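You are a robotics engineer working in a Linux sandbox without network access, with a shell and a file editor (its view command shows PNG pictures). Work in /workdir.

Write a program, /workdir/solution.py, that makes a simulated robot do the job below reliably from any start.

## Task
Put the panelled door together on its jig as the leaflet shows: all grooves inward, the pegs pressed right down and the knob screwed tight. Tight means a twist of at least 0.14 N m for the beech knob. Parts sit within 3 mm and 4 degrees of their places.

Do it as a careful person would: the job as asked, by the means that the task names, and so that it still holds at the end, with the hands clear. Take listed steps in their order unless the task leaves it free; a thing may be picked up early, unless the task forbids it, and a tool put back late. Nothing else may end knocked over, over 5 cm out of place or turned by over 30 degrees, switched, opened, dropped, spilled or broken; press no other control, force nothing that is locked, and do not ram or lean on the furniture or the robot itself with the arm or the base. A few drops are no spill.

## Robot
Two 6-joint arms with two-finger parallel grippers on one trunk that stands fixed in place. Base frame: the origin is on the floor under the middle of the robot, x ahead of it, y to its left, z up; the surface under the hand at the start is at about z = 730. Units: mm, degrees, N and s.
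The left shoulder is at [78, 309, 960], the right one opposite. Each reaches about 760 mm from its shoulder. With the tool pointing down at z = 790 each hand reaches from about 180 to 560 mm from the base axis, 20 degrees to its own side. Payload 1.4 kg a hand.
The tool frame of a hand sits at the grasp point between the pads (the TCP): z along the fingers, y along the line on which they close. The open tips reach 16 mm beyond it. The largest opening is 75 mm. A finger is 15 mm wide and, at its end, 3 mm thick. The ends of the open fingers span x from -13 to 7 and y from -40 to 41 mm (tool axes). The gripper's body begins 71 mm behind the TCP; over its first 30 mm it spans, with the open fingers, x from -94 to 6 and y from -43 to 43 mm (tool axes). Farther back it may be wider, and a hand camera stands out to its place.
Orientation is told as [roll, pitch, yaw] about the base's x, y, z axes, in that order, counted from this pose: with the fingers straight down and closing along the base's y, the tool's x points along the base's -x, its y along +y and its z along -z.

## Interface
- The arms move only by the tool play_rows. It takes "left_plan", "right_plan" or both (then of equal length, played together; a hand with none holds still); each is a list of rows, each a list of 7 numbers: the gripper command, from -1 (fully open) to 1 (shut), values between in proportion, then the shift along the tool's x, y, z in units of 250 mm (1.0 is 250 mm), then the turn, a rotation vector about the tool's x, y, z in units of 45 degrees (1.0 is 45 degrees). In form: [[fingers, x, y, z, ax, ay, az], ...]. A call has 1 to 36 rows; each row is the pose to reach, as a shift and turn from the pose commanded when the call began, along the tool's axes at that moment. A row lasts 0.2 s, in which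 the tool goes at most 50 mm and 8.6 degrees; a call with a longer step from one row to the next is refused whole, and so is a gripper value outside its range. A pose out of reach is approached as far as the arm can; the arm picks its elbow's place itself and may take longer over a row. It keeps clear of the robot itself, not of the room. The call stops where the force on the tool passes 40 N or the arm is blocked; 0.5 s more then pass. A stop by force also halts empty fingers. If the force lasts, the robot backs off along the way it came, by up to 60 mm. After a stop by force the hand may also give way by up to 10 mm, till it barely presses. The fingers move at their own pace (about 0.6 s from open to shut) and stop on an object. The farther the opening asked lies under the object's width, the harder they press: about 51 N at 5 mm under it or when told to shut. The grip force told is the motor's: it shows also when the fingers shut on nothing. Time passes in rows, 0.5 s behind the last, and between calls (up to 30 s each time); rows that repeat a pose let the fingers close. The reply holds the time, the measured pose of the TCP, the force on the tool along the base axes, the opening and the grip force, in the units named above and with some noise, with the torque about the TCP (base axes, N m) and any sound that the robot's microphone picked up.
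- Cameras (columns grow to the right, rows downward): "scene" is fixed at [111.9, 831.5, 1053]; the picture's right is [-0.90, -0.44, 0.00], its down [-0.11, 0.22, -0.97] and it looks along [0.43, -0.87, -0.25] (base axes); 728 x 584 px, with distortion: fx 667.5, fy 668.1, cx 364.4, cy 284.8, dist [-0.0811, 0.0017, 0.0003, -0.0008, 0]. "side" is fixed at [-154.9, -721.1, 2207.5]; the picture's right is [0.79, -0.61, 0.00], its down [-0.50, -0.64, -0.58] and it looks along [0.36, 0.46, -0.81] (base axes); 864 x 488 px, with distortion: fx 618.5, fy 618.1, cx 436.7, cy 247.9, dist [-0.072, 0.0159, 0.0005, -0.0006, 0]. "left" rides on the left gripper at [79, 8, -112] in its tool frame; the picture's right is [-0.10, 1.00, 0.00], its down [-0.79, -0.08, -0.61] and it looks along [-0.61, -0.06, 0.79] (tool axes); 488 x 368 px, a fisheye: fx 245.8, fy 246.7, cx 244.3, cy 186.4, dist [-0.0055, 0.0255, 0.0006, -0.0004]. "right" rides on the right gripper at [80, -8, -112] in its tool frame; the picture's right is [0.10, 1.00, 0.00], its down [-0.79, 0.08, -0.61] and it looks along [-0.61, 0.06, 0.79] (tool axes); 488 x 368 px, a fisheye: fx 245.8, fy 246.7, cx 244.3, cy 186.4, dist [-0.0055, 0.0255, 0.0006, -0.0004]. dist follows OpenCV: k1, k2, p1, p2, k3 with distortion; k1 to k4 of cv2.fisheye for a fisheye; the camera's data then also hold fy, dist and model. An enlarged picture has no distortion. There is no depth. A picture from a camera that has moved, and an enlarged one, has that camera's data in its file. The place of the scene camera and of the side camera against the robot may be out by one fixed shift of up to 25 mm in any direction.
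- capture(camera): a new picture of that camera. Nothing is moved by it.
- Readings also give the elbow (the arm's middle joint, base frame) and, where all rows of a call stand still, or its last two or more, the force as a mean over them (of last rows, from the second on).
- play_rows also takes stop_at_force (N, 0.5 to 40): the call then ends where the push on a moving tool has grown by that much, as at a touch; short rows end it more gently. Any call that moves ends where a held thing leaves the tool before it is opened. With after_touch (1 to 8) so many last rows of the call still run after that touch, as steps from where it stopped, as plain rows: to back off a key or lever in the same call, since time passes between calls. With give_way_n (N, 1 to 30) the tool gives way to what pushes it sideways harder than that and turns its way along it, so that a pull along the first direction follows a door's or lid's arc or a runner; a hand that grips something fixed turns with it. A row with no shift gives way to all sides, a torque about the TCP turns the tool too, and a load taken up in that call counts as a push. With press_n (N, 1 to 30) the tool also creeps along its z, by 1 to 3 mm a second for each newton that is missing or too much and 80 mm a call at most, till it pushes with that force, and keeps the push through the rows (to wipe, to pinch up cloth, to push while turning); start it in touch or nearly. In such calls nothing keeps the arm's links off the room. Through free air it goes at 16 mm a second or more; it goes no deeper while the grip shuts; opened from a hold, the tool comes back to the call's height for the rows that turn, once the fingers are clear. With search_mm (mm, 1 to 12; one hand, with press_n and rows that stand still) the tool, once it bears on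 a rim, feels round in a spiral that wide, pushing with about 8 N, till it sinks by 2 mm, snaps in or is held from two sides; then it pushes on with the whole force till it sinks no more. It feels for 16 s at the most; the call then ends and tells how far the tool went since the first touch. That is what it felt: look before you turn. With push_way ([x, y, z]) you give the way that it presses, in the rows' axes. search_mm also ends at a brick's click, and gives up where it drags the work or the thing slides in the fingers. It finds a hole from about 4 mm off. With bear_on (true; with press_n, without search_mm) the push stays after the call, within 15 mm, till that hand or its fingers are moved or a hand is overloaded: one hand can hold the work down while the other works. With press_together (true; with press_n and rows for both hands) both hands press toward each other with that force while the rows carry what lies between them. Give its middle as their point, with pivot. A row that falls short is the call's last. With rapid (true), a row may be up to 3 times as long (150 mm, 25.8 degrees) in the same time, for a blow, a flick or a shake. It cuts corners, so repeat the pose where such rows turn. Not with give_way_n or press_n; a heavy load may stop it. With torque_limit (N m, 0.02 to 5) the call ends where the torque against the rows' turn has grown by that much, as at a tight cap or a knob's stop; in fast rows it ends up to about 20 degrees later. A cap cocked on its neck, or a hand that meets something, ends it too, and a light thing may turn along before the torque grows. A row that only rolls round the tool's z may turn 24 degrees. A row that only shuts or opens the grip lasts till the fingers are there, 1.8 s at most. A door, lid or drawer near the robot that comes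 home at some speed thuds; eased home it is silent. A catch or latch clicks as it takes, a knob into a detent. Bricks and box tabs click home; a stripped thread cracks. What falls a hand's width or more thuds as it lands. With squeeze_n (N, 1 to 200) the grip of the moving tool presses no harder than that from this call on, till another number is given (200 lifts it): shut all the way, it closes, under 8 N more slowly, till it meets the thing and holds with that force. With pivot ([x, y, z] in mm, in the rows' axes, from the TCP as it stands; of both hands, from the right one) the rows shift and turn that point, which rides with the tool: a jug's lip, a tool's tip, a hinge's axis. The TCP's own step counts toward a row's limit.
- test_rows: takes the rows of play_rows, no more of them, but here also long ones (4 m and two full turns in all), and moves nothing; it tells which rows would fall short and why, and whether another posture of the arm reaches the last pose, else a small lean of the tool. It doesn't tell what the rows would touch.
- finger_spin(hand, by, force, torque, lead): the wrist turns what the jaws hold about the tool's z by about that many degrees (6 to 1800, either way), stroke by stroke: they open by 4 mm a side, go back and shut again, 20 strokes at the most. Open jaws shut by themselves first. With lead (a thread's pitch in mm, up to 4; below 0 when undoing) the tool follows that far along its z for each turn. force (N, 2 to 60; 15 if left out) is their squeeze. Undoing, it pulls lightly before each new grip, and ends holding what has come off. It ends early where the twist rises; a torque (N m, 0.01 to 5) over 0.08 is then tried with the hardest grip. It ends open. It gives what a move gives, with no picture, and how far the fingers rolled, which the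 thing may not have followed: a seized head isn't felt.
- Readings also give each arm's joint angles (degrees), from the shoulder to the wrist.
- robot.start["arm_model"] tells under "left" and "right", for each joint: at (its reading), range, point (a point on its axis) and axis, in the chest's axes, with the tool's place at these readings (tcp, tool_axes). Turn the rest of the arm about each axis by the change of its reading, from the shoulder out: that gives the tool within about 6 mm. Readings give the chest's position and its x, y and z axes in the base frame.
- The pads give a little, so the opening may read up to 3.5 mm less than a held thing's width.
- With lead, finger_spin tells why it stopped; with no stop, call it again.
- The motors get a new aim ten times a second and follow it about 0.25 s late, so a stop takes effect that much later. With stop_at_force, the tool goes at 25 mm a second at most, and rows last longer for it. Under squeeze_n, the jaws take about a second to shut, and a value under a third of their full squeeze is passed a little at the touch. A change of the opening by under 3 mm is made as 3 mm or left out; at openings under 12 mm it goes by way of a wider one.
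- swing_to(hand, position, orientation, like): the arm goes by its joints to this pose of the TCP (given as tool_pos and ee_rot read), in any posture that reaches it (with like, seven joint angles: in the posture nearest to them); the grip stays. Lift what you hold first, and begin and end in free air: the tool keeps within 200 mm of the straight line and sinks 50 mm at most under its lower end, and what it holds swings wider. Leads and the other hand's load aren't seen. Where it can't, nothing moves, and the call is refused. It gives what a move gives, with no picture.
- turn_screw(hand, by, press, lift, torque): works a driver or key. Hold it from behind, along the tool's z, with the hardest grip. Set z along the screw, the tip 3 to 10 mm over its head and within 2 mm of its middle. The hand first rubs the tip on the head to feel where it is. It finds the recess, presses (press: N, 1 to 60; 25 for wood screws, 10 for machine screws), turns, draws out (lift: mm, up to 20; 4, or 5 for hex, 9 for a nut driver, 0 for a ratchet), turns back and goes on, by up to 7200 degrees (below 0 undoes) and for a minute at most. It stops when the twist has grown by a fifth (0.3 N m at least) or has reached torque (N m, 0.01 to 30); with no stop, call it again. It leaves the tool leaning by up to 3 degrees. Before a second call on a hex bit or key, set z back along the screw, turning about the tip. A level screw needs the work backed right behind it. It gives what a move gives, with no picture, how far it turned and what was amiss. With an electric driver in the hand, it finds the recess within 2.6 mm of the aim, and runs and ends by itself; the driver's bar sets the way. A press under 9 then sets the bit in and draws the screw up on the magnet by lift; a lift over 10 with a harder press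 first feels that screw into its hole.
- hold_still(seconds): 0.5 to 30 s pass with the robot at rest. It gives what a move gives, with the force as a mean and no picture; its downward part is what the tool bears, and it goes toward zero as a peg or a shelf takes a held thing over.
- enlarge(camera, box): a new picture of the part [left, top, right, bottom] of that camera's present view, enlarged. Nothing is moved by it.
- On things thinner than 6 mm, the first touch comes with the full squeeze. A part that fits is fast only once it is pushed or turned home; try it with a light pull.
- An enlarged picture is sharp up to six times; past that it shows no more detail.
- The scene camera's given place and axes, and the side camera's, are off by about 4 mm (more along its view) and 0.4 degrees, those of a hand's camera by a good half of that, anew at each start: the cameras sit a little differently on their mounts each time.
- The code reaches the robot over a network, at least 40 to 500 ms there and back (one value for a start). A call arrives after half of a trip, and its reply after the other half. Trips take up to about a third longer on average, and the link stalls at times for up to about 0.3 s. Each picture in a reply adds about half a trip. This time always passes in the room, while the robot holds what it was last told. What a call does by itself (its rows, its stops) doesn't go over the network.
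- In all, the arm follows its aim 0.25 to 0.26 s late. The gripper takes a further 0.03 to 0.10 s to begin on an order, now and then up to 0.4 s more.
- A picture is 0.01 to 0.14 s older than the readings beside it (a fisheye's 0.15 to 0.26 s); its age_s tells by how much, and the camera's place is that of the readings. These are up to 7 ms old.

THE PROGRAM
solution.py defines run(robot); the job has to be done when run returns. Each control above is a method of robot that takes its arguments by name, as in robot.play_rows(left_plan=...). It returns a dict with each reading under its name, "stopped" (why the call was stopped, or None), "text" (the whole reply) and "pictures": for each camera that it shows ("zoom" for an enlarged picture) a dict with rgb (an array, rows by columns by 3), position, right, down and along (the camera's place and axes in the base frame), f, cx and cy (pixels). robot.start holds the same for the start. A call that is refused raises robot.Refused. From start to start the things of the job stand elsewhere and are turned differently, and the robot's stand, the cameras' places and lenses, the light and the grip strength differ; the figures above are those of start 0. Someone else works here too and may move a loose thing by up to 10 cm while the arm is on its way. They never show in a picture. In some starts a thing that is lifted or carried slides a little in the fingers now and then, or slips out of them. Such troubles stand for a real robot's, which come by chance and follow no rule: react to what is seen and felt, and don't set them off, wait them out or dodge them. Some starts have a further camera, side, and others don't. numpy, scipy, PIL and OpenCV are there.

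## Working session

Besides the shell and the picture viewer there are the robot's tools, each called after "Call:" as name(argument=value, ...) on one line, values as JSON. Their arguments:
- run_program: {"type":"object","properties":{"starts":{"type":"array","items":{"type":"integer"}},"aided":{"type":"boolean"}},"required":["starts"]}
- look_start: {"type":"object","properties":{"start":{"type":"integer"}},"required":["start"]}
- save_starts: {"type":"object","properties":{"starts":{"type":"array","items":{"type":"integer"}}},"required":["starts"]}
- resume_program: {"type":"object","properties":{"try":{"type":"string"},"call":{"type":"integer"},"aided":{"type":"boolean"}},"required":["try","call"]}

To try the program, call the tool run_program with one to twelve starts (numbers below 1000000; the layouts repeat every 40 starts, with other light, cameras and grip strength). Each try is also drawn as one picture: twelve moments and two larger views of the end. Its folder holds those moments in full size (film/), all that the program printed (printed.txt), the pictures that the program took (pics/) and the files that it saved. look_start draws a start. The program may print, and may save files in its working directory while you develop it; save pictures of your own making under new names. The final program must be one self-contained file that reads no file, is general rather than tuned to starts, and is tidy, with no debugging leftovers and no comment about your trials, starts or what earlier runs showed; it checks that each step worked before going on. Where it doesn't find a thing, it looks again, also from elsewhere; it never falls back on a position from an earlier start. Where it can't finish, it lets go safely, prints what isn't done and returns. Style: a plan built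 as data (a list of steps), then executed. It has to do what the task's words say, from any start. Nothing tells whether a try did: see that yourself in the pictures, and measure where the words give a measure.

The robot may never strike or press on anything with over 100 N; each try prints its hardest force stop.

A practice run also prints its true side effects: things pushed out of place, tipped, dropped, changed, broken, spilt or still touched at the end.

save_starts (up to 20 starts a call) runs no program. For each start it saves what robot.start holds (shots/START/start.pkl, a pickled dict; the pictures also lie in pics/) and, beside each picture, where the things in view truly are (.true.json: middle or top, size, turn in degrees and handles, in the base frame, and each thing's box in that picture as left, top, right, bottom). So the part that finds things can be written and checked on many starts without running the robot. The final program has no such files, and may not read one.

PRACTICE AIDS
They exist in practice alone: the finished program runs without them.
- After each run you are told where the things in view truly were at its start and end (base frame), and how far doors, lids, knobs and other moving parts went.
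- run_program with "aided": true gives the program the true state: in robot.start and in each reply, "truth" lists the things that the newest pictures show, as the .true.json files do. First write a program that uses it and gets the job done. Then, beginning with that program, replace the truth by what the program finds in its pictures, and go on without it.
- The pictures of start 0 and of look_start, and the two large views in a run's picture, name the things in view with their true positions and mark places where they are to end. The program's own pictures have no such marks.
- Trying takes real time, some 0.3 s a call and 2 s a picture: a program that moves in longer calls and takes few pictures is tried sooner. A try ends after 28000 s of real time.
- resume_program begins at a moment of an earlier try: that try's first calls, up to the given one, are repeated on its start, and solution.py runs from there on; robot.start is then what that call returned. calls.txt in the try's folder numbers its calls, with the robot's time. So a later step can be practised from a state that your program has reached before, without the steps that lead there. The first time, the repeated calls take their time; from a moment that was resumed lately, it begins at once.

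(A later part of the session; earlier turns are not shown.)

Call:
run_program(starts=[1], aided=true)

```text
start 1: the program ran to its end; ended at 6 s after 7 calls; force stops 0; side effects: none; picture: runs/005_start1/film.png
truly, at the start (base frame, mm): knob stile middle [532.0, 105.0, 766.0], turned -90.0 degrees; end rail middle [447.0, 327.0, 760.0], turned -90.0 degrees; end rail middle [447.0, 467.0, 760.0], turned -90.0 degrees; middle rail middle [447.0, 397.0, 760.0], turned -90.0 degrees; long muntin middle [309.0, 395.0, 760.0], turned -90.0 degrees; short muntin middle [247.0, 375.0, 760.0], turned -90.0 degrees; long panel middle [513.0, -180.0, 759.0], turned -90.0 degrees; short panel middle [337.0, -127.0, 759.0], turned -90.0 degrees; long panel middle [426.0, -180.0, 759.0], turned -90.0 degrees; short panel middle [337.0, -244.0, 759.0], turned -90.0 degrees; walnut peg middle [257.0, -100.0, 769.0], turned -90.0 degrees; walnut peg middle [257.0, -138.0, 769.0], turned -90.0 degrees; walnut peg middle [257.0, -176.0, 769.0], turned -90.0 degrees; walnut peg middle [257.0, -214.0, 769.0], turned -90.0 degrees; beech knob middle [257.0, -267.0, 765.0], turned -90.0 degrees; door jig board middle [385.0, 105.0, 747.0], turned -90.0 degrees
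truly, at the end (base frame, mm): knob stile middle [532.0, 105.0, 766.0], turned -90.0 degrees; end rail middle [447.0, 327.0, 760.0], turned -90.0 degrees; end rail middle [447.0, 467.0, 760.0], turned -90.0 degrees; middle rail middle [447.0, 397.0, 760.0], turned -90.0 degrees; long muntin middle [309.0, 395.0, 760.0], turned -90.0 degrees; short muntin middle [247.0, 375.0, 760.0], turned -90.0 degrees; long panel middle [513.0, -180.0, 759.0], turned -90.0 degrees; short panel middle [337.0, -127.0, 759.0], turned -90.0 degrees; long panel middle [426.0, -180.0, 759.0], turned -90.0 degrees; short panel middle [337.0, -244.0, 759.0], turned -90.0 degrees; walnut peg middle [257.0, -100.0, 769.0], turned -90.0 degrees; walnut peg middle [257.0, -138.0, 769.0], turned -90.0 degrees; walnut peg middle [257.0, -176.0, 769.0], turned -90.0 degrees; walnut peg middle [257.0, -214.0, 769.0], turned -90.0 degrees; beech knob middle [257.0, -267.0, 765.0], turned -90.0 degrees; hinge stile middle [454.0, 105.0, 760.0], turned -90.0 degrees
ht_joint angles: [30.0, 13.7, 0.0, 91.2, 75.0, 89.6, 29.9]
right_elbow: [130.9, -259.1, 1216.9]
chest position: [0.1, 0.1, 960.0]
chest axes: [[1.0, 0.0, 0.0], [0.0, 1.0, 0.0], [0.0, 0.0, 1.0]]
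1.0475437641143799
-- cap ['stopped', 'text', 'taken', 'truth', 'pictures'] {'left': (368, 488, 3)}
taken
0.8242464065551758
-- test ['stopped', 'text', 'left hand would fall short', 'truth', 'pictures'] {}
left hand would fall short: row 1 (row 1: joint 4 at its end (1 is at the shoulder); short by 406.0 mm and 0.0 degrees; no clear posture reaches the last pose from here)
0.38234472274780273
-- swing ['stopped', 'text', 'time', 'left_tool_pos', 'left_ee_rot', 'left_ft_force', 'left_moment', 'left_finger_gap', 'left_gripper_force', 'left_joint angles', 'left_elbow', 'right_tool_pos', 'right_ee_rot', 'right_ft_force', 'right_moment', 'right_finger_gap', 'right_gripper_force', 'right_joint angles', 'right_elbow', 'chest position', 'chest axes', 'truth', 'pictures'] {}
time: 5.3
left_tool_pos: [400.0, 299.8, 901.1]
left_ee_rot: [0.1, -0.7, 0.2]
left_ft_force: [-1.2, -0.1, -0.7]
left_moment: [0.01, -0.03, 0.05]
left_finger_gap: 75.0
left_gripper_force: 0.1
left_joint angles: [0.0, 25.8, 0.0, 90.7, 62.8, 90.1, 0.3]
left_elbow: [195.0, 300.1, 1198.1]
right_tool_pos: [306.0, -131.1, 971.4]
right_ee_rot: [0.4, 0.0, 0.1]
right_ft_force: [1.2, 0.6, -0.6]
right_moment: [0.0, 0.03, 0.0]
right_finger_gap: 75.0
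right_gripper_force: 0.1
right_joint angles: [30.0, 13.7, 0.0, 91.2, 75.0, 89.6, 29.9]
right_elbow: [130.9, -259.0, 1216.0]
chest position: [0.1, 0.2, 960.0]
chest axes: [[1.0, 0.0001, 0.0], [-0.0001, 1.0, 0.0], [0.0, 0.0, 1.0]]
0.9366810321807861
-- enl ['stopped', 'text', '1.52 times; it has an f, cx and cy of its own', 'truth', 'pictures'] {'zoom': (488, 488, 3)}
1.52 times; it has an f, cx and cy of its own
0.9252173900604248
{'position': array([ 319.5,  308. , 1012.9]), 'right': array([0.0929, 0.9957, 0.003 ]), 'down': array([ 0.7804, -0.0747,  0.6208]), 'along': array([ 0.6183, -0.0554, -0.784 ]), 'f': 373.7, 'cx': 242.1, 'cy': 368.0, 'age_s': 0.245}
-- cap ['stopped', 'text', 'taken', 'truth', 'pictures'] {'left': (368, 488, 3)}
taken
0.8745198249816895
{'position': array([ 319.6,  308. , 1012.9]), 'right': array([0.0929, 0.9957, 0.003 ]), 'down': array([ 0.7804, -0.0747,  0.6208]), 'along': array([ 0.6183, -0.0554, -0.784 ]), 'f': 245.8, 'cx': 244.3, 'cy': 186.4, 'fy': 246.7, 'dist': array([-0.0055,  0.0255,  0.0006, -0.0004]), 'model': 'fisheye', 'age_s': 0.223}
```

```bash
cd /workdir; cat runs/005*/printed.txt | cut -c1-700; ls runs/005*/pics; cat runs/005*/calls.txt
```

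```text
/workdir/runs/005_start1 True
-- play ['stopped', 'text', 'time', 'left_tool_pos', 'left_ee_rot', 'left_ft_force', 'left_moment', 'left_finger_gap', 'left_gripper_force', 'left_joint angles', 'left_elbow', 'right_tool_pos', 'right_ee_rot', 'right_ft_force', 'right_moment', 'right_finger_gap', 'right_gripper_force', 'right_joint angles', 'right_elbow', "left joints allow a turn about the tool's z of", 'chest position', 'chest axes', 'truth', 'pictures'] {}
time: 1.3
left_tool_pos: [302.2, 137.9, 900.1]
left_ee_rot: [-0.7, -0.3, -0.1]
left_ft_force: [-1.3, 0.0, 0.0]
left_moment: [0.04, -0.01, 0.03]
left_finger_gap: 75.0
left_gripper_force: 0.0
left_joint angles: [29.3, 14.4, 0.0, 106.7, 58.3, 89.5, 29.2]
left_elbow: [134.8, 258.1, 1215.9]
right_tool_pos: [306.0, -131.2, 971.4]
right_ee_rot: [0.4, 0.0, 0.1]
right_ft_force: [1.0, 0.0, -0.4]
right_moment: [-0.04, 0.0, 0.0]
right_finger_gap: 75.0
right_gripper_force: 0.1
right_joint angles: [30.0, 13.7, 0.0, 91.2, 75.0, 89.6, 29.9]
right_elbow: [130.9, -259.1, 1216.9]
left joints allow a turn about the tool's z of: [150.0, -90.0]
chest position: [0.1, 0.1, 960.0]
chest axes: [[1.0, 0.0, 0.0], [0.0, 1.0, 0.0], [0.0, 0.0, 1.0]]
0.8422684669494629
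[{'name': 'knob stile', 'centre': [532.0, 105.0, 766.0], 'size': [320.0, 38.0, 32.0], 'yaw': -90.0, 'tilt': 0, 'foot_top_z': [750.0, 782.0]}, {'name': 'end rail', 'centre': [447.0, 327.0, 760.0], 'size': [40.0, 180.0, 20.0], 'yaw': -90.0, 'tilt': 0, 'foot_top_z': [750.0, 770.0]}, {'name': 'end rail', 'centre': [447.0, 467.0, 760.0], 'size': [40.0, 180.0, 20.0], 'yaw': -90.0, 'tilt': 0, 'foot_top_z': [750.0, 770.0]}, {'name': 'middle rail', 'centre': [447.0, 397.0, 760.0], 'size': [36.0, 180.0, 20.0], 'yaw': -90.0, 'tilt': 0, 'foot_top_z': [750.0, 770.0]}, {'name': 'long muntin', 'centre': [309.0, 395.0, 760.0], 'size': [138.0, 30.0, 20.0], 'yaw': -90.0, 'tilt': 0, 'foot_top_z': [750.0, 770.0
-- hold ['stopped', 'text', 'time', 'left_tool_pos', 'left_ee_rot', 'left_ft_force', 'left_mean force', 'left_moment', 'left_finger_gap', 'left_gripper_force', 'left_joint angles', 'left_elbow', 'right_tool_pos', 'right_ee_rot', 'right_ft_force', 'right_mean force', 'right_moment', 'right_finger_gap', 'right_gripper_force', 'right_joint angles', 'right_elbow', 'chest position', 'chest axes', 'truth', 'pictures'] {}
time: 3.1
left_tool_pos: [302.0, 137.7, 900.0]
left_ee_rot: [-0.7, -0.3, -0.2]
left_ft_force: [-0.4, -0.3, -0.1]
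left_mean force: [-0.19, 0.14, 0.37]
left_moment: [0.0, 0.01, -0.04]
left_finger_gap: 75.0
left_gripper_force: 0.0
left_joint angles: [29.3, 14.4, 0.0, 106.7, 58.3, 89.5, 29.2]
left_elbow: [134.8, 258.1, 1215.9]
right_tool_pos: [306.0, -131.2, 971.4]
right_ee_rot: [0.4, 0.0, 0.1]
right_ft_force: [-0.3, 0.2, 1.2]
right_mean force: [-0.01, 0.15, 0.13]
right_moment: [-0.02, 0.01, -0.01]
right_finger_gap: 75.0
right_gripper_force: 0.1
right_joint angles: [30.0, 13.7, 0.0, 91.2, 75.0, 89.6, 29.9]
right_elbow: [130.9, -259.1, 1216.9]
chest position: [0.1, 0.1, 960.0]
chest axes: [[1.0, 0.0, 0.0], [0.0, 1.0, 0.0], [0.0, 0.0, 1.0]]
1.0475437641143799
-- cap ['stopped', 'text', 'taken', 'truth', 'pictures'] {'left': (368, 488, 3)}
taken
0.8242464065551758
-- test ['stopped', 'text', 'left hand would fall short', 'truth', 'pictures'] {}
left hand would fall short: row 1 (row 1: joint 4 at its end (1 is at the shoulder); short by 406.0 mm and 0.0 degrees; no clear posture reaches the last pose from here)
0.38234472274780273
-- swing ['stopped', 'text', 'time', 'left_tool_pos', 'left_ee_rot', 'left_ft_force', 'left_moment', 'left_finger_gap', 'left_gripper_force', 'left_joint angles', 'left_elbow', 'right_tool_pos', 'right_ee_rot', 'right_ft_force', 'right_moment', 'right_finger_gap', 'right_gripper_force', 'right_joint angles', 'right_elbow', 'chest position', 'chest axes', 'truth', 'pictures'] {}
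time: 5.3
left_tool_pos: [400.0, 299.8, 901.1]
left_ee_rot: [0.1, -0.7, 0.2]
left_ft_force: [-1.2, -0.1, -0.7]
left_moment: [0.01, -0.03, 0.05]
left_finger_gap: 75.0
left_gripper_force: 0.1
left_joint angles: [0.0, 25.8, 0.0, 90.7, 62.8, 90.1, 0.3]
left_elbow: [195.0, 300.1, 1198.1]
right_tool_pos: [306.0, -131.1, 971.4]
right_ee_rot: [0.4, 0.0, 0.1]
right_ft_force: [1.2, 0.6, -0.6]
right_moment: [0.0, 0.03, 0.0]
right_finger_gap: 75.0
right_gripper_force: 0.1
right_joint angles: [30.0, 13.7, 0.0, 91.2, 75.0, 89.6, 29.9]
right_elbow: [130.9, -259.0, 1216.0]
chest position: [0.1, 0.2, 960.0]
chest axes: [[1.0, 0.0001, 0.0], [-0.0001, 1.0, 0.0], [0.0, 0.0, 1.0]]
0.9366810321807861
-- enl ['stopped', 'text', '1.52 times; it has an f, cx and cy of its own', 'truth', 'pictures'] {'zoom': (488, 488, 3)}
1.52 times; it has an f, cx and cy of its own
0.9252173900604248
{'position': array([ 319.5,  308. , 1012.9]), 'right': array([0.0929, 0.9957, 0.003 ]), 'down': array([ 0.7804, -0.0747,  0.6208]), 'along': array([ 0.6183, -0.0554, -0.784 ]), 'f': 373.7, 'cx': 242.1, 'cy': 368.0, 'age_s': 0.245}
-- cap ['stopped', 'text', 'taken', 'truth', 'pictures'] {'left': (368, 488, 3)}
taken
0.8745198249816895
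{'position': array([ 319.6,  308. , 1012.9]), 'right': array([0.0929, 0.9957, 0.003 ]), 'down': array([ 0.7804, -0.0747,  0.6208]), 'along': array([ 0.6183, -0.0554, -0.784 ]), 'f': 245.8, 'cx': 244.3, 'cy': 186.4, 'fy': 246.7, 'dist': array([-0.0055,  0.0255,  0.0006, -0.0004]), 'model': 'fisheye', 'age_s': 0.223}
000_left.json
000_left.png
000_right.json
000_right.png
000_scene.json
000_scene.png
000_side.json
000_side.png
003_left.json
003_left.png
007_zoom.json
007_zoom.png
008_left.json
008_left.png
1 1.3 s play_rows
2 3.1 s hold_still
3 3.5 s capture
4 3.9 s test_rows
5 5.3 s swing_to
6 5.6 s enlarge
7 6.1 s capture
```

```bash
mkdir -p /workdir/dev; cd /workdir; cat > solution.py <<'E'
from PIL import Image
import numpy as np, time, os, pickle
def run(robot):
    bx,by=385,105
    log=[]
    def view(tag,hand,p,o,boxes):
        try:
            r=robot.swing_to(hand=hand,position=[bx+p[0],by+p[1],p[2]],orientation=o)
        except robot.Refused as e:
            print(tag,'refused',e); return
        r=robot.hold_still(seconds=0.5)
        print(tag,[bx+p[0],by+p[1],p[2]],o,r[hand+'_tool_pos'],r[hand+'_ee_rot'],r[hand+'_joint angles'],r[hand+'_ft_force'],r['stopped'])
        pics=[robot.capture(camera=hand)['pictures'][hand]]
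        for b in boxes: pics.append(robot.enlarge(camera=hand,box=b)['pictures']['zoom'])
        for i,q in enumerate(pics): Image.fromarray(q['rgb']).save(f'{tag}_{i}.png')
        log.append(dict(tag=tag,hand=hand,read={k:v for k,v in r.items() if k!='pictures'},pics=pics))
    Z=[[144,20,344,220]]
    view('a','left',[60,290,900],[0,0,0],Z)
    view('b','left',[-60,290,860],[0,0,0],Z)
    view('c','left',[60,290,830],[0,0,0],Z)
    view('d','left',[60,290,860],[0,0,90],Z)
    view('e','left',[60,290,860],[0,0,-90],Z)
    view('f','left',[-70,290,840],[0,0,-90],Z)
    view('g','left',[60,130,860],[0,0,0],Z)
    view('h','left',[0,130,800],[0,-30,0],Z)
    view('i','left',[0,30,800],[0,-30,0],Z)
    view('j','left',[100,130,860],[0,0,-90],Z)
    view('k','left',[130,30,860],[0,20,0],Z)
    view('l','left',[-30,300,950],[0,0,0],[])
    view('m','right',[0,-130,800],[0,-30,0],Z)
    view('n','right',[80,-130,860],[0,0,0],Z)
    view('o','right',[80,-285,860],[0,0,0],Z)
    view('p','right',[-40,-285,860],[0,0,0],Z)
    view('q','right',[-48,-232,810],[0,0,0],Z)
    view('r','right',[-48,-232,830],[0,0,90],Z)
    view('s','right',[-100,-340,830],[0,0,-90],Z)
    view('t','right',[-100,-340,830],[0,0,0],Z)
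    pickle.dump(log,open('log.pkl','wb'))
E
```

```text
(no output)
```

Call:
run_program(starts=[1])

```text
start 1: the program ran to its end; ended at 73 s after 73 calls; force stops 0; side effects: none; picture: runs/006_start1/film.png
truly, at the start (base frame, mm): knob stile middle [532.0, 105.0, 766.0], turned -90.0 degrees; end rail middle [447.0, 327.0, 760.0], turned -90.0 degrees; end rail middle [447.0, 467.0, 760.0], turned -90.0 degrees; middle rail middle [447.0, 397.0, 760.0], turned -90.0 degrees; long muntin middle [309.0, 395.0, 760.0], turned -90.0 degrees; short muntin middle [247.0, 375.0, 760.0], turned -90.0 degrees; long panel middle [513.0, -180.0, 759.0], turned -90.0 degrees; short panel middle [337.0, -127.0, 759.0], turned -90.0 degrees; long panel middle [426.0, -180.0, 759.0], turned -90.0 degrees; short panel middle [337.0, -244.0, 759.0], turned -90.0 degrees; walnut peg middle [257.0, -100.0, 769.0], turned -90.0 degrees; walnut peg middle [257.0, -138.0, 769.0], turned -90.0 degrees; walnut peg middle [257.0, -176.0, 769.0], turned -90.0 degrees; walnut peg middle [257.0, -214.0, 769.0], turned -90.0 degrees; beech knob middle [257.0, -267.0, 765.0], turned -90.0 degrees; door jig board middle [385.0, 105.0, 747.0], turned -90.0 degrees
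truly, at the end (base frame, mm): knob stile middle [532.0, 105.0, 766.0], turned -90.0 degrees; end rail middle [447.0, 327.0, 760.0], turned -90.0 degrees; end rail middle [447.0, 467.0, 760.0], turned -90.0 degrees; middle rail middle [447.0, 397.0, 760.0], turned -90.0 degrees; long muntin middle [316.0, 336.0, 760.0], turned -90.0 degrees; short muntin middle [247.0, 375.0, 760.0], turned -90.0 degrees; long panel middle [513.0, -180.0, 759.0], turned -90.0 degrees; short panel middle [337.0, -127.0, 759.0], turned -90.0 degrees; long panel middle [426.0, -180.0, 759.0], turned -90.0 degrees; short panel middle [337.0, -244.0, 759.0], turned -90.0 degrees; walnut peg middle [257.0, -100.0, 769.0], turned -90.0 degrees; walnut peg middle [257.0, -138.0, 769.0], turned -90.0 degrees; walnut peg middle [257.0, -176.0, 769.0], turned -90.0 degrees; walnut peg middle [257.0, -214.0, 769.0], turned -90.0 degrees; beech knob middle [257.0, -267.0, 765.0], turned -90.0 degrees; door jig board middle [385.0, 105.0, 747.0], turned -90.0 degrees
443.8, 397.3, 902.3] [0.4, -0.3, 0.5] [-12.8, 38.9, 0.0, 69.9, 70.7, 90.3, -12.2] [-1.6, 0.3, -0.1] None
b [325, 395, 860] [0, 0, 0] [326.1, 394.9, 858.6] [0.3, 0.4, 0.1] [-16.9, 17.6, 0.0, 112.8, 49.9, 90.4, -16.8] [1.2, 0.2, 0.1] None
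c [445, 395, 830] [0, 0, 0] [444.0, 397.2, 832.9] [0.4, -0.3, -0.1] [-12.7, 42.5, 0.0, 80.0, 57.1, 90.3, -12.8] [-2.1, -0.1, 0.1] None
d [445, 395, 860] [0, 0, 90] [446.6, 394.9, 856.9] [0.4, -0.1, 89.6] [-19.7, 35.3, 0.0, 86.5, 58.5, 90.2, 69.9] [0.3, 0.2, -0.4] None
e [445, 395, 860] [0, 0, -90] [444.0, 396.9, 856.1] [-0.8, -0.1, -89.6] [-7.8, 31.0, 0.0, 93.7, 56.2, 90.0, -97.4] [0.9, 0.1, -1.5] None
f [315, 395, 840] [0, 0, -90] [316.1, 395.0, 839.6] [-0.4, 0.0, -89.8] [-11.2, 7.5, 0.0, 130.5, 42.4, 90.1, -101.0] [0.1, -0.2, -0.6] None
g [445, 235, 860] [0, 0, 0] [444.3, 234.9, 862.2] [-0.1, -0.5, -0.1] [8.7, 39.2, 0.0, 78.8, 61.6, 90.0, 8.5] [-1.3, -0.8, 0.7] None
h [385, 235, 800] [0, -30, 0] [385.5, 235.0, 798.3] [0.0, -29.3, 0.0] [12.9, 14.1, 0.0, 137.3, -0.1, 96.3, 11.3] [0.9, 0.8, -0.6] None
i [385, 135, 800] [0, -30, 0] [384.6, 134.7, 801.9] [-0.4, -30.0, 0.0] [30.4, 19.7, 0.0, 127.9, 5.8, 104.3, 26.9] [-0.8, -0.2, 0.1] None
j [485, 235, 860] [0, 0, -90] [483.5, 236.0, 862.6] [0.2, 0.1, -89.7] [14.4, 40.4, 0.0, 76.8, 62.7, 90.2, -75.3] [-0.8, 0.5, -0.2] None
k refused it found no way there; nothing moved
l [355, 405, 950] [0, 0, 0] [357.1, 407.2, 948.9] [0.2, -0.2, -0.1] [-17.4, 18.8, 0.0, 89.7, 71.3, 90.1, -17.5] [0.7, 1.0, 0.5] None
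m [385, -25, 800] [0, -30, 0] [386.6, -21.9, 805.0] [0.7, -30.2, 0.0] [44.5, 31.8, 0.0, 107.2, 18.0, 110.1, 40.1] [-0.1, 0.3, 0.2] None
n refused it found no way there; nothing moved
o [465, -180, 860] [0, 0, 0] [465.0, -182.3, 862.4] [-0.2, -0.6, -0.3] [14.8, 46.8, 0.0, 65.5, 67.2, 90.3, 15.0] [-2.1, 0.0, -0.6] None
p [345, -180, 860] [0, 0, 0] [346.1, -182.2, 857.1] [-0.3, 0.2, 0.3] [19.8, 23.0, 0.0, 105.5, 51.8, 90.2, 19.5] [1.4, 0.5, -0.2] None
q [337, -127, 810] [0, 0, 0] [339.0, -127.0, 812.9] [0.1, -0.6, 0.2] [28.3, 29.9, 0.0, 106.4, 43.2, 90.2, 28.1] [-0.4, -0.1, 0.8] None
r [337, -127, 830] [0, 0, 90] [338.5, -127.5, 827.6] [0.0, 0.1, 89.4] [37.9, 26.3, 0.0, 108.2, 45.6, 90.1, -51.6] [-0.2, 0.7, -0.1] None
s [285, -235, 830] [0, 0, -90] [285.8, -234.9, 829.5] [-0.3, -0.1, -89.7] [5.4, 1.9, 0.0, 139.5, 39.0, 90.1, 95.1] [0.2, 0.1, -0.8] None
t [285, -235, 830] [0, 0, 0] [283.9, -236.1, 830.3] [-0.1, 0.1, -0.4] [13.4, 11.3, 0.0, 128.6, 40.2, 90.1, 13.8] [-1.2, -1.6, 0.1] None
```

```bash
cd /workdir; cat > dev/sheet.py <<'E'
import sys
from PIL import Image, ImageDraw
import os
def sheet(files,cols,out,scale=1):
    ims=[Image.open(f).convert('RGB') for f in files]
    if scale!=1: ims=[i.resize((int(i.width*scale),int(i.height*scale)),Image.LANCZOS) for i in ims]
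    W=max(i.width for i in ims);H=max(i.height for i in ims)
    rows=(len(ims)+cols-1)//cols
    o=Image.new('RGB',(W*cols,H*rows)); d=ImageDraw.Draw(o)
    for k,i in enumerate(ims):
        o.paste(i,((k%cols)*W,(k//cols)*H)); d.text(((k%cols)*W+3,(k//cols)*H+3),os.path.basename(files[k]),fill=(255,255,0))
    o.save(out)
if __name__=='__main__':
    sheet(sys.argv[4:],int(sys.argv[2]),sys.argv[1],float(sys.argv[3]))
E
cd runs/006_start1; python3 ../../dev/sheet.py /tmp/o1.png 4 1 {a,b,c,d,e,f,g,h,i,j,m,o,p,q,r,s}_0.png; python3 ../../dev/sheet.py /tmp/o2.png 4 1 {b,c,d,e,g,h,i,m,q,r,s,t}_1.png
```

```text
(no output)
```

View /tmp/o1.png

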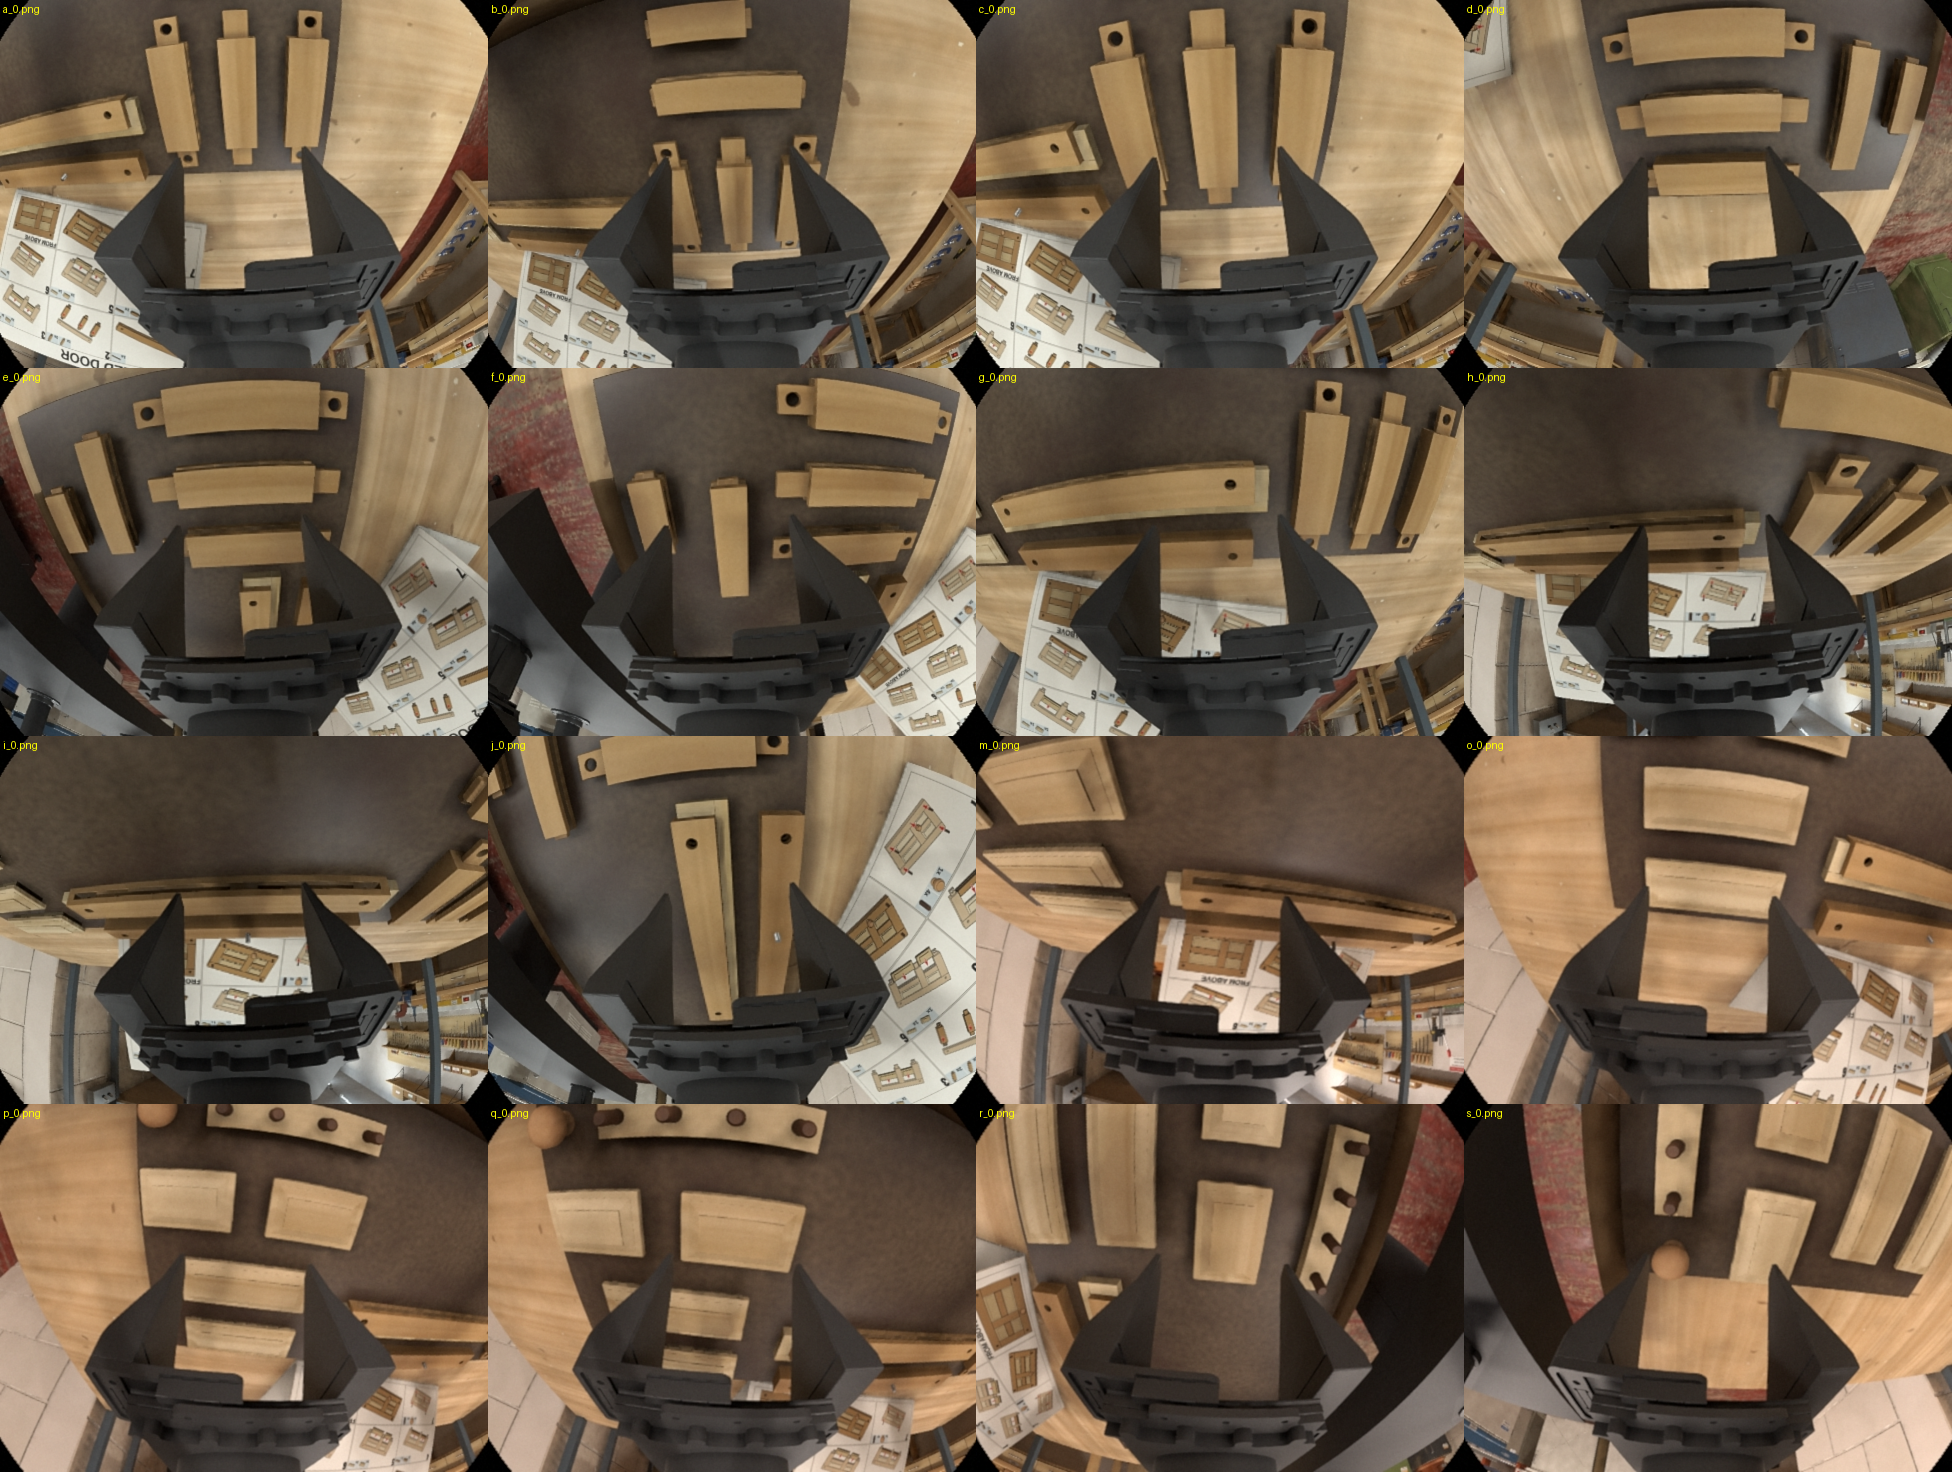

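View /tmp/o2.png

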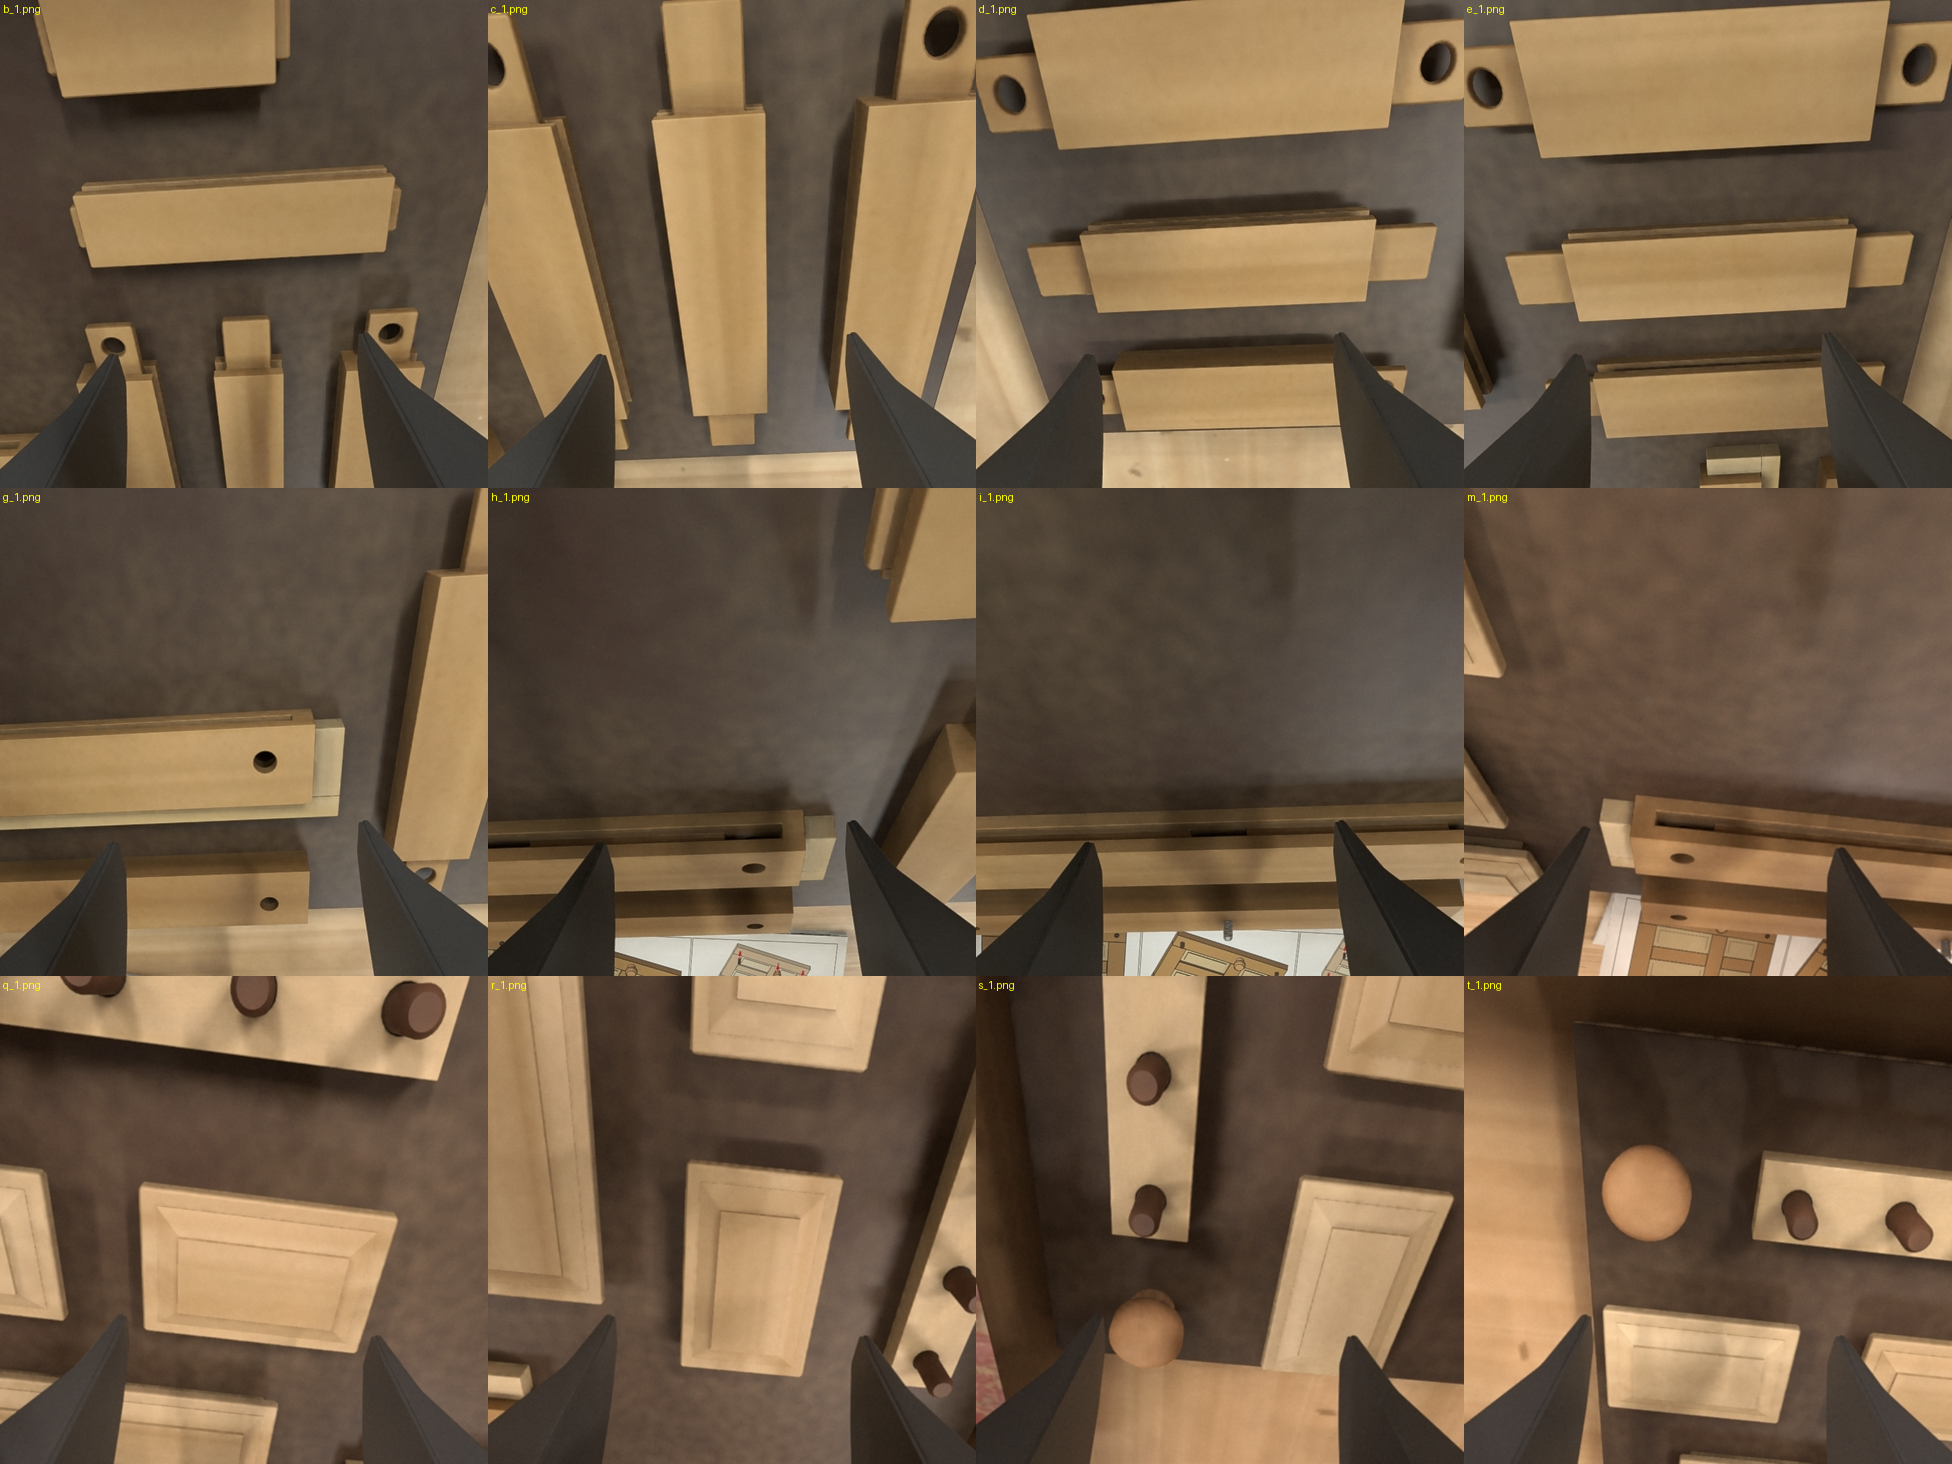

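```bash
cd /workdir; cat > dev/kin0.py <<'E'
import pickle, numpy as np
from scipy.spatial.transform import Rotation as Ro
np.set_printoptions(precision=3,suppress=True,linewidth=160)
def rot(a,ang): return Ro.from_rotvec(np.array(a)*np.radians(ang)).as_matrix()
idx=[0,1,3,4,5,6]
ref=np.array([0,0,0,90,90,90,0.])
for hand in ('left','right'):
    out=[]
    for s in range(40):
        m=pickle.load(open(f'shots/{s}/start.pkl','rb'))['arm_model'][hand]
        P=np.array(m['point'],float);A=np.array(m['axis'],float);tcp=np.array(m['tcp']);T=np.array(m['tool_axes'])
        for i in idx:
            R=rot(A[i]/np.linalg.norm(A[i]),ref[i]-m['at'][i]);p=P[i].copy()
            P[i+1:]=(P[i+1:]-p)@R.T+p;A[i+1:]=A[i+1:]@R.T;tcp=R@(tcp-p)+p;T=T@R.T
        out.append(np.vstack([P,A,tcp,T]))
    out=np.array(out);print(hand);print(np.hstack([out.mean(0),out.std(0)]))
E
python3 dev/kin0.py
```

```text
left
[[ 60.    300.    -40.9     0.      0.      0.   ]
 [ 79.993 299.974  -0.      0.032   0.03    0.   ]
 [ 79.993 299.974  -0.      0.032   0.03    0.   ]
 [ 80.003 299.977 264.009   0.032   0.027   0.031]
 [325.007 299.975 324.      0.037   0.032   0.034]
 [364.503 299.997 249.995   0.03    0.031   0.04 ]
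 [325.005 300.    214.697   0.035   0.034   0.034]
 [  0.      0.     -1.      0.      0.      0.   ]
 [  0.      1.      0.      0.      0.      0.   ]
 [  0.      0.      0.      0.      0.      0.   ]
 [  0.      1.      0.      0.      0.      0.   ]
 [  0.      1.      0.      0.      0.      0.   ]
 [  1.     -0.     -0.      0.      0.      0.   ]
 [  0.      0.      1.      0.      0.      0.   ]
 [281.004 299.996  83.695   0.039   0.037   0.038]
 [ -1.     -0.      0.      0.      0.      0.   ]
 [ -0.      1.     -0.      0.      0.      0.   ]
 [ -0.     -0.     -1.      0.      0.      0.   ]]
right
[[  60.    -300.     -40.9      0.       0.       0.   ]
 [  80.003 -299.975   -0.       0.026    0.029    0.   ]
 [  80.003 -299.975   -0.       0.026    0.029    0.   ]
 [  80.005 -299.971  264.004    0.034    0.029    0.028]
 [ 325.004 -299.97   323.995    0.033    0.033    0.033]
 [ 364.505 -300.003  249.998    0.025    0.033    0.032]
 [ 324.997 -299.989  214.692    0.029    0.036    0.033]
 [   0.       0.       1.       0.       0.       0.   ]
 [  -0.       1.       0.       0.       0.       0.   ]
 [   0.       0.       0.       0.       0.       0.   ]
 [  -0.       1.      -0.       0.       0.       0.   ]
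 [  -0.       1.      -0.       0.       0.       0.   ]
 [  -1.      -0.       0.       0.       0.       0.   ]
 [  -0.       0.      -1.       0.       0.       0.   ]
 [ 281.016 -299.998   83.699    0.034    0.039    0.037]
 [  -1.      -0.       0.       0.       0.       0.   ]
 [  -0.       1.       0.       0.       0.       0.   ]
 [  -0.       0.      -1.       0.       0.       0.   ]]
```

```bash
cd /workdir; cat > dev/kin.py <<'E'
import numpy as np, math
from scipy.spatial.transform import Rotation as Ro
R0=np.diag([-1.,1,-1])
def rv(v): return Ro.from_rotvec(np.asarray(v,float)).as_matrix()
def T_(R=np.eye(3),p=(0,0,0)):
    T=np.eye(4);T[:3,:3]=R;T[:3,3]=p;return T
def inv(T): return T_(T[:3,:3].T,-T[:3,:3].T@T[:3,3])
def tool(p,rpy): return T_(Ro.from_euler('xyz',rpy,degrees=True).as_matrix()@R0,p)
def rpy(T): return Ro.from_matrix(T[:3,:3]@R0).as_euler('xyz',degrees=True)
def logr(R): return Ro.from_matrix(R).as_rotvec()
REF=np.array([0,0,90,90,90,0.])
def screws(hand):
    s=1 if hand=='left' else -1
    P=np.array([[60,300*s,960],[80,300*s,960],[80,300*s,1224],[325,300*s,1284],[325,300*s,1210],[325,300*s,1210.]])
    A=np.array([[0,0,-s],[0,1,0],[0,1,0],[0,1,0],[s,0,0],[0,0,s]],float)
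    return P,A,T_(R0,[281,300*s,1043.7])
def fk(hand,q,full=False):
    P,A,M=screws(hand);T=np.eye(4);ps=[];ax=[];Ts=[]
    for i in range(6):
        ps.append(T[:3,:3]@P[i]+T[:3,3]);ax.append(T[:3,:3]@A[i])
        R=rv(A[i]*math.radians(q[i]-REF[i]));T=T@T_(R,P[i]-R@P[i]);Ts.append(T)
    if full: return T@M,np.array(ps),np.array(ax),Ts
    return T@M
def q6(r,hand): return np.array(r[hand+'_joint angles'])[[0,1,3,4,5,6]]
def campose(p):
    R=np.array([p['right'],p['down'],p['along']],float).T
    u,_,v=np.linalg.svd(R);return T_(u@v,p['position'])
E
cat > /tmp/a.py <<'E'
import sys;sys.path.insert(0,'/workdir/dev')
from kin import *
import pickle
np.set_printoptions(precision=2,suppress=True,linewidth=160)
for e in pickle.load(open('/workdir/runs/006_start1/log.pkl','rb')):
    h=e['hand'];r=e['read'];T=fk(h,q6(r,h));Tr=tool(r[h+'_tool_pos'],r[h+'_ee_rot'])
    C=inv(Tr)@campose(e['pics'][0])
    print(e['tag'],T[:3,3]-Tr[:3,3],rpy(T)-r[h+'_ee_rot'],C[:3,3],np.degrees(logr(C[:3,:3])))
for s in range(6):
    r=pickle.load(open(f'/workdir/shots/{s}/start.pkl','rb'))
    for h in('left','right'):
        m=r['arm_model'][h];Tr=T_(np.array(m['tool_axes']).T,r[h+'_tool_pos'])
        C=inv(Tr)@campose(r['pictures'][h]);print(s,h,C[:3,3],np.degrees(logr(C[:3,:3])))
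E
python3 /tmp/a.py
```

```text
a [0.24 0.38 0.38] [-0.   -0.13  0.1 ] [  78.85    8.18 -112.26] [-28.49 -31.48  91.72]
b [-0.4   0.33 -0.04] [-0.  0. -0.] [  78.87    8.12 -112.01] [-28.44 -31.47  91.79]
c [-0.03  0.22  0.17] [-0.02 -0.02 -0.  ] [  78.82    8.05 -112.56] [-28.42 -31.47  91.77]
d [-0.03  0.24  0.09] [-0.05  0.02 -0.  ] [  79.15    7.33 -112.29] [-28.29 -31.39  91.8 ]
e [-0.12 -0.27 -0.31] [-0.09 -0.02  0.  ] [  79.54    8.49 -112.07] [-28.49 -31.37  91.73]
f [ 0.02  0.04 -0.06] [-0.01  0.02 -0.  ] [  79.77    8.4  -111.86] [-28.51 -31.39  91.74]
g [-0.26 -0.25 -0.26] [ 0.04  0.1  -0.1 ] [  78.44    7.97 -112.1 ] [-28.39 -31.44  91.8 ]
h [ 0.08  0.36 -0.09] [ 0.02 -0.03  0.01] [  78.83    7.9  -111.89] [-28.45 -31.48  91.73]
i [-0.19  0.23 -0.29] [ 0.03  0.05 -0.  ] [  78.92    8.02 -111.56] [-28.46 -31.44  91.74]
j [-0.46 -0.08 -0.35] [-0.05  0.07  0.  ] [  79.45    8.41 -111.93] [-28.51 -31.31  91.81]
l [-0.24 -0.   -0.25] [-0.04  0.04 -0.  ] [  78.82    7.95 -111.85] [-28.46 -31.4   91.74]
m [-0.    0.03 -0.16] [-0.06  0.03  0.1 ] [  78.62   -7.53 -111.93] [-30.59 -27.73  81.06]
o [-0.18  0.14  0.15] [0.04 0.04 0.1 ] [  78.59   -7.71 -112.3 ] [-30.61 -27.76  81.07]
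p [0.33 0.32 0.22] [ 0.01  0.02 -0.  ] [  78.43   -7.48 -112.69] [-30.5  -27.78  81.06]
q [-0.17  0.01 -0.41] [-0.04  0.06 -0.  ] [  78.85   -7.32 -112.44] [-30.55 -27.75  81.13]
r [ 0.12  0.33 -0.05] [0.02 0.04 0.1 ] [  79.21   -8.63 -112.36] [-30.52 -27.69  81.05]
s [-0.19 -0.04 -0.08] [-0.09 -0.04  0.  ] [  79.94   -7.07 -112.3 ] [-30.61 -27.77  81.1 ]
t [-0.3  -0.14 -0.42] [-0.02 -0.03  0.  ] [  79.15   -7.55 -112.25] [-30.57 -27.84  81.08]
0 left [  79.9     7.7  -112.06] [-28.48 -31.3   91.7 ]
0 right [  80.24   -8.21 -112.37] [-30.6  -27.65  81.03]
1 left [  78.74    7.99 -112.2 ] [-28.45 -31.45  91.76]
1 right [  78.98   -7.46 -112.53] [-30.59 -27.8   81.09]
2 left [  79.36    9.15 -112.05] [-28.47 -31.49  91.74]
2 right [  79.77   -6.47 -112.44] [-30.59 -27.86  81.05]
3 left [  79.42    8.93 -112.11] [-28.38 -31.35  91.74]
3 right [  79.37   -6.65 -112.27] [-30.48 -27.68  81.06]
4 left [  80.27    8.16 -111.99] [-28.39 -31.36  91.83]
4 right [  80.09   -7.06 -112.36] [-30.51 -27.72  81.16]
5 left [  80.13    7.24 -112.28] [-28.46 -31.38  91.69]
5 right [  79.94   -8.45 -112.32] [-30.6  -27.72  81.03]
```

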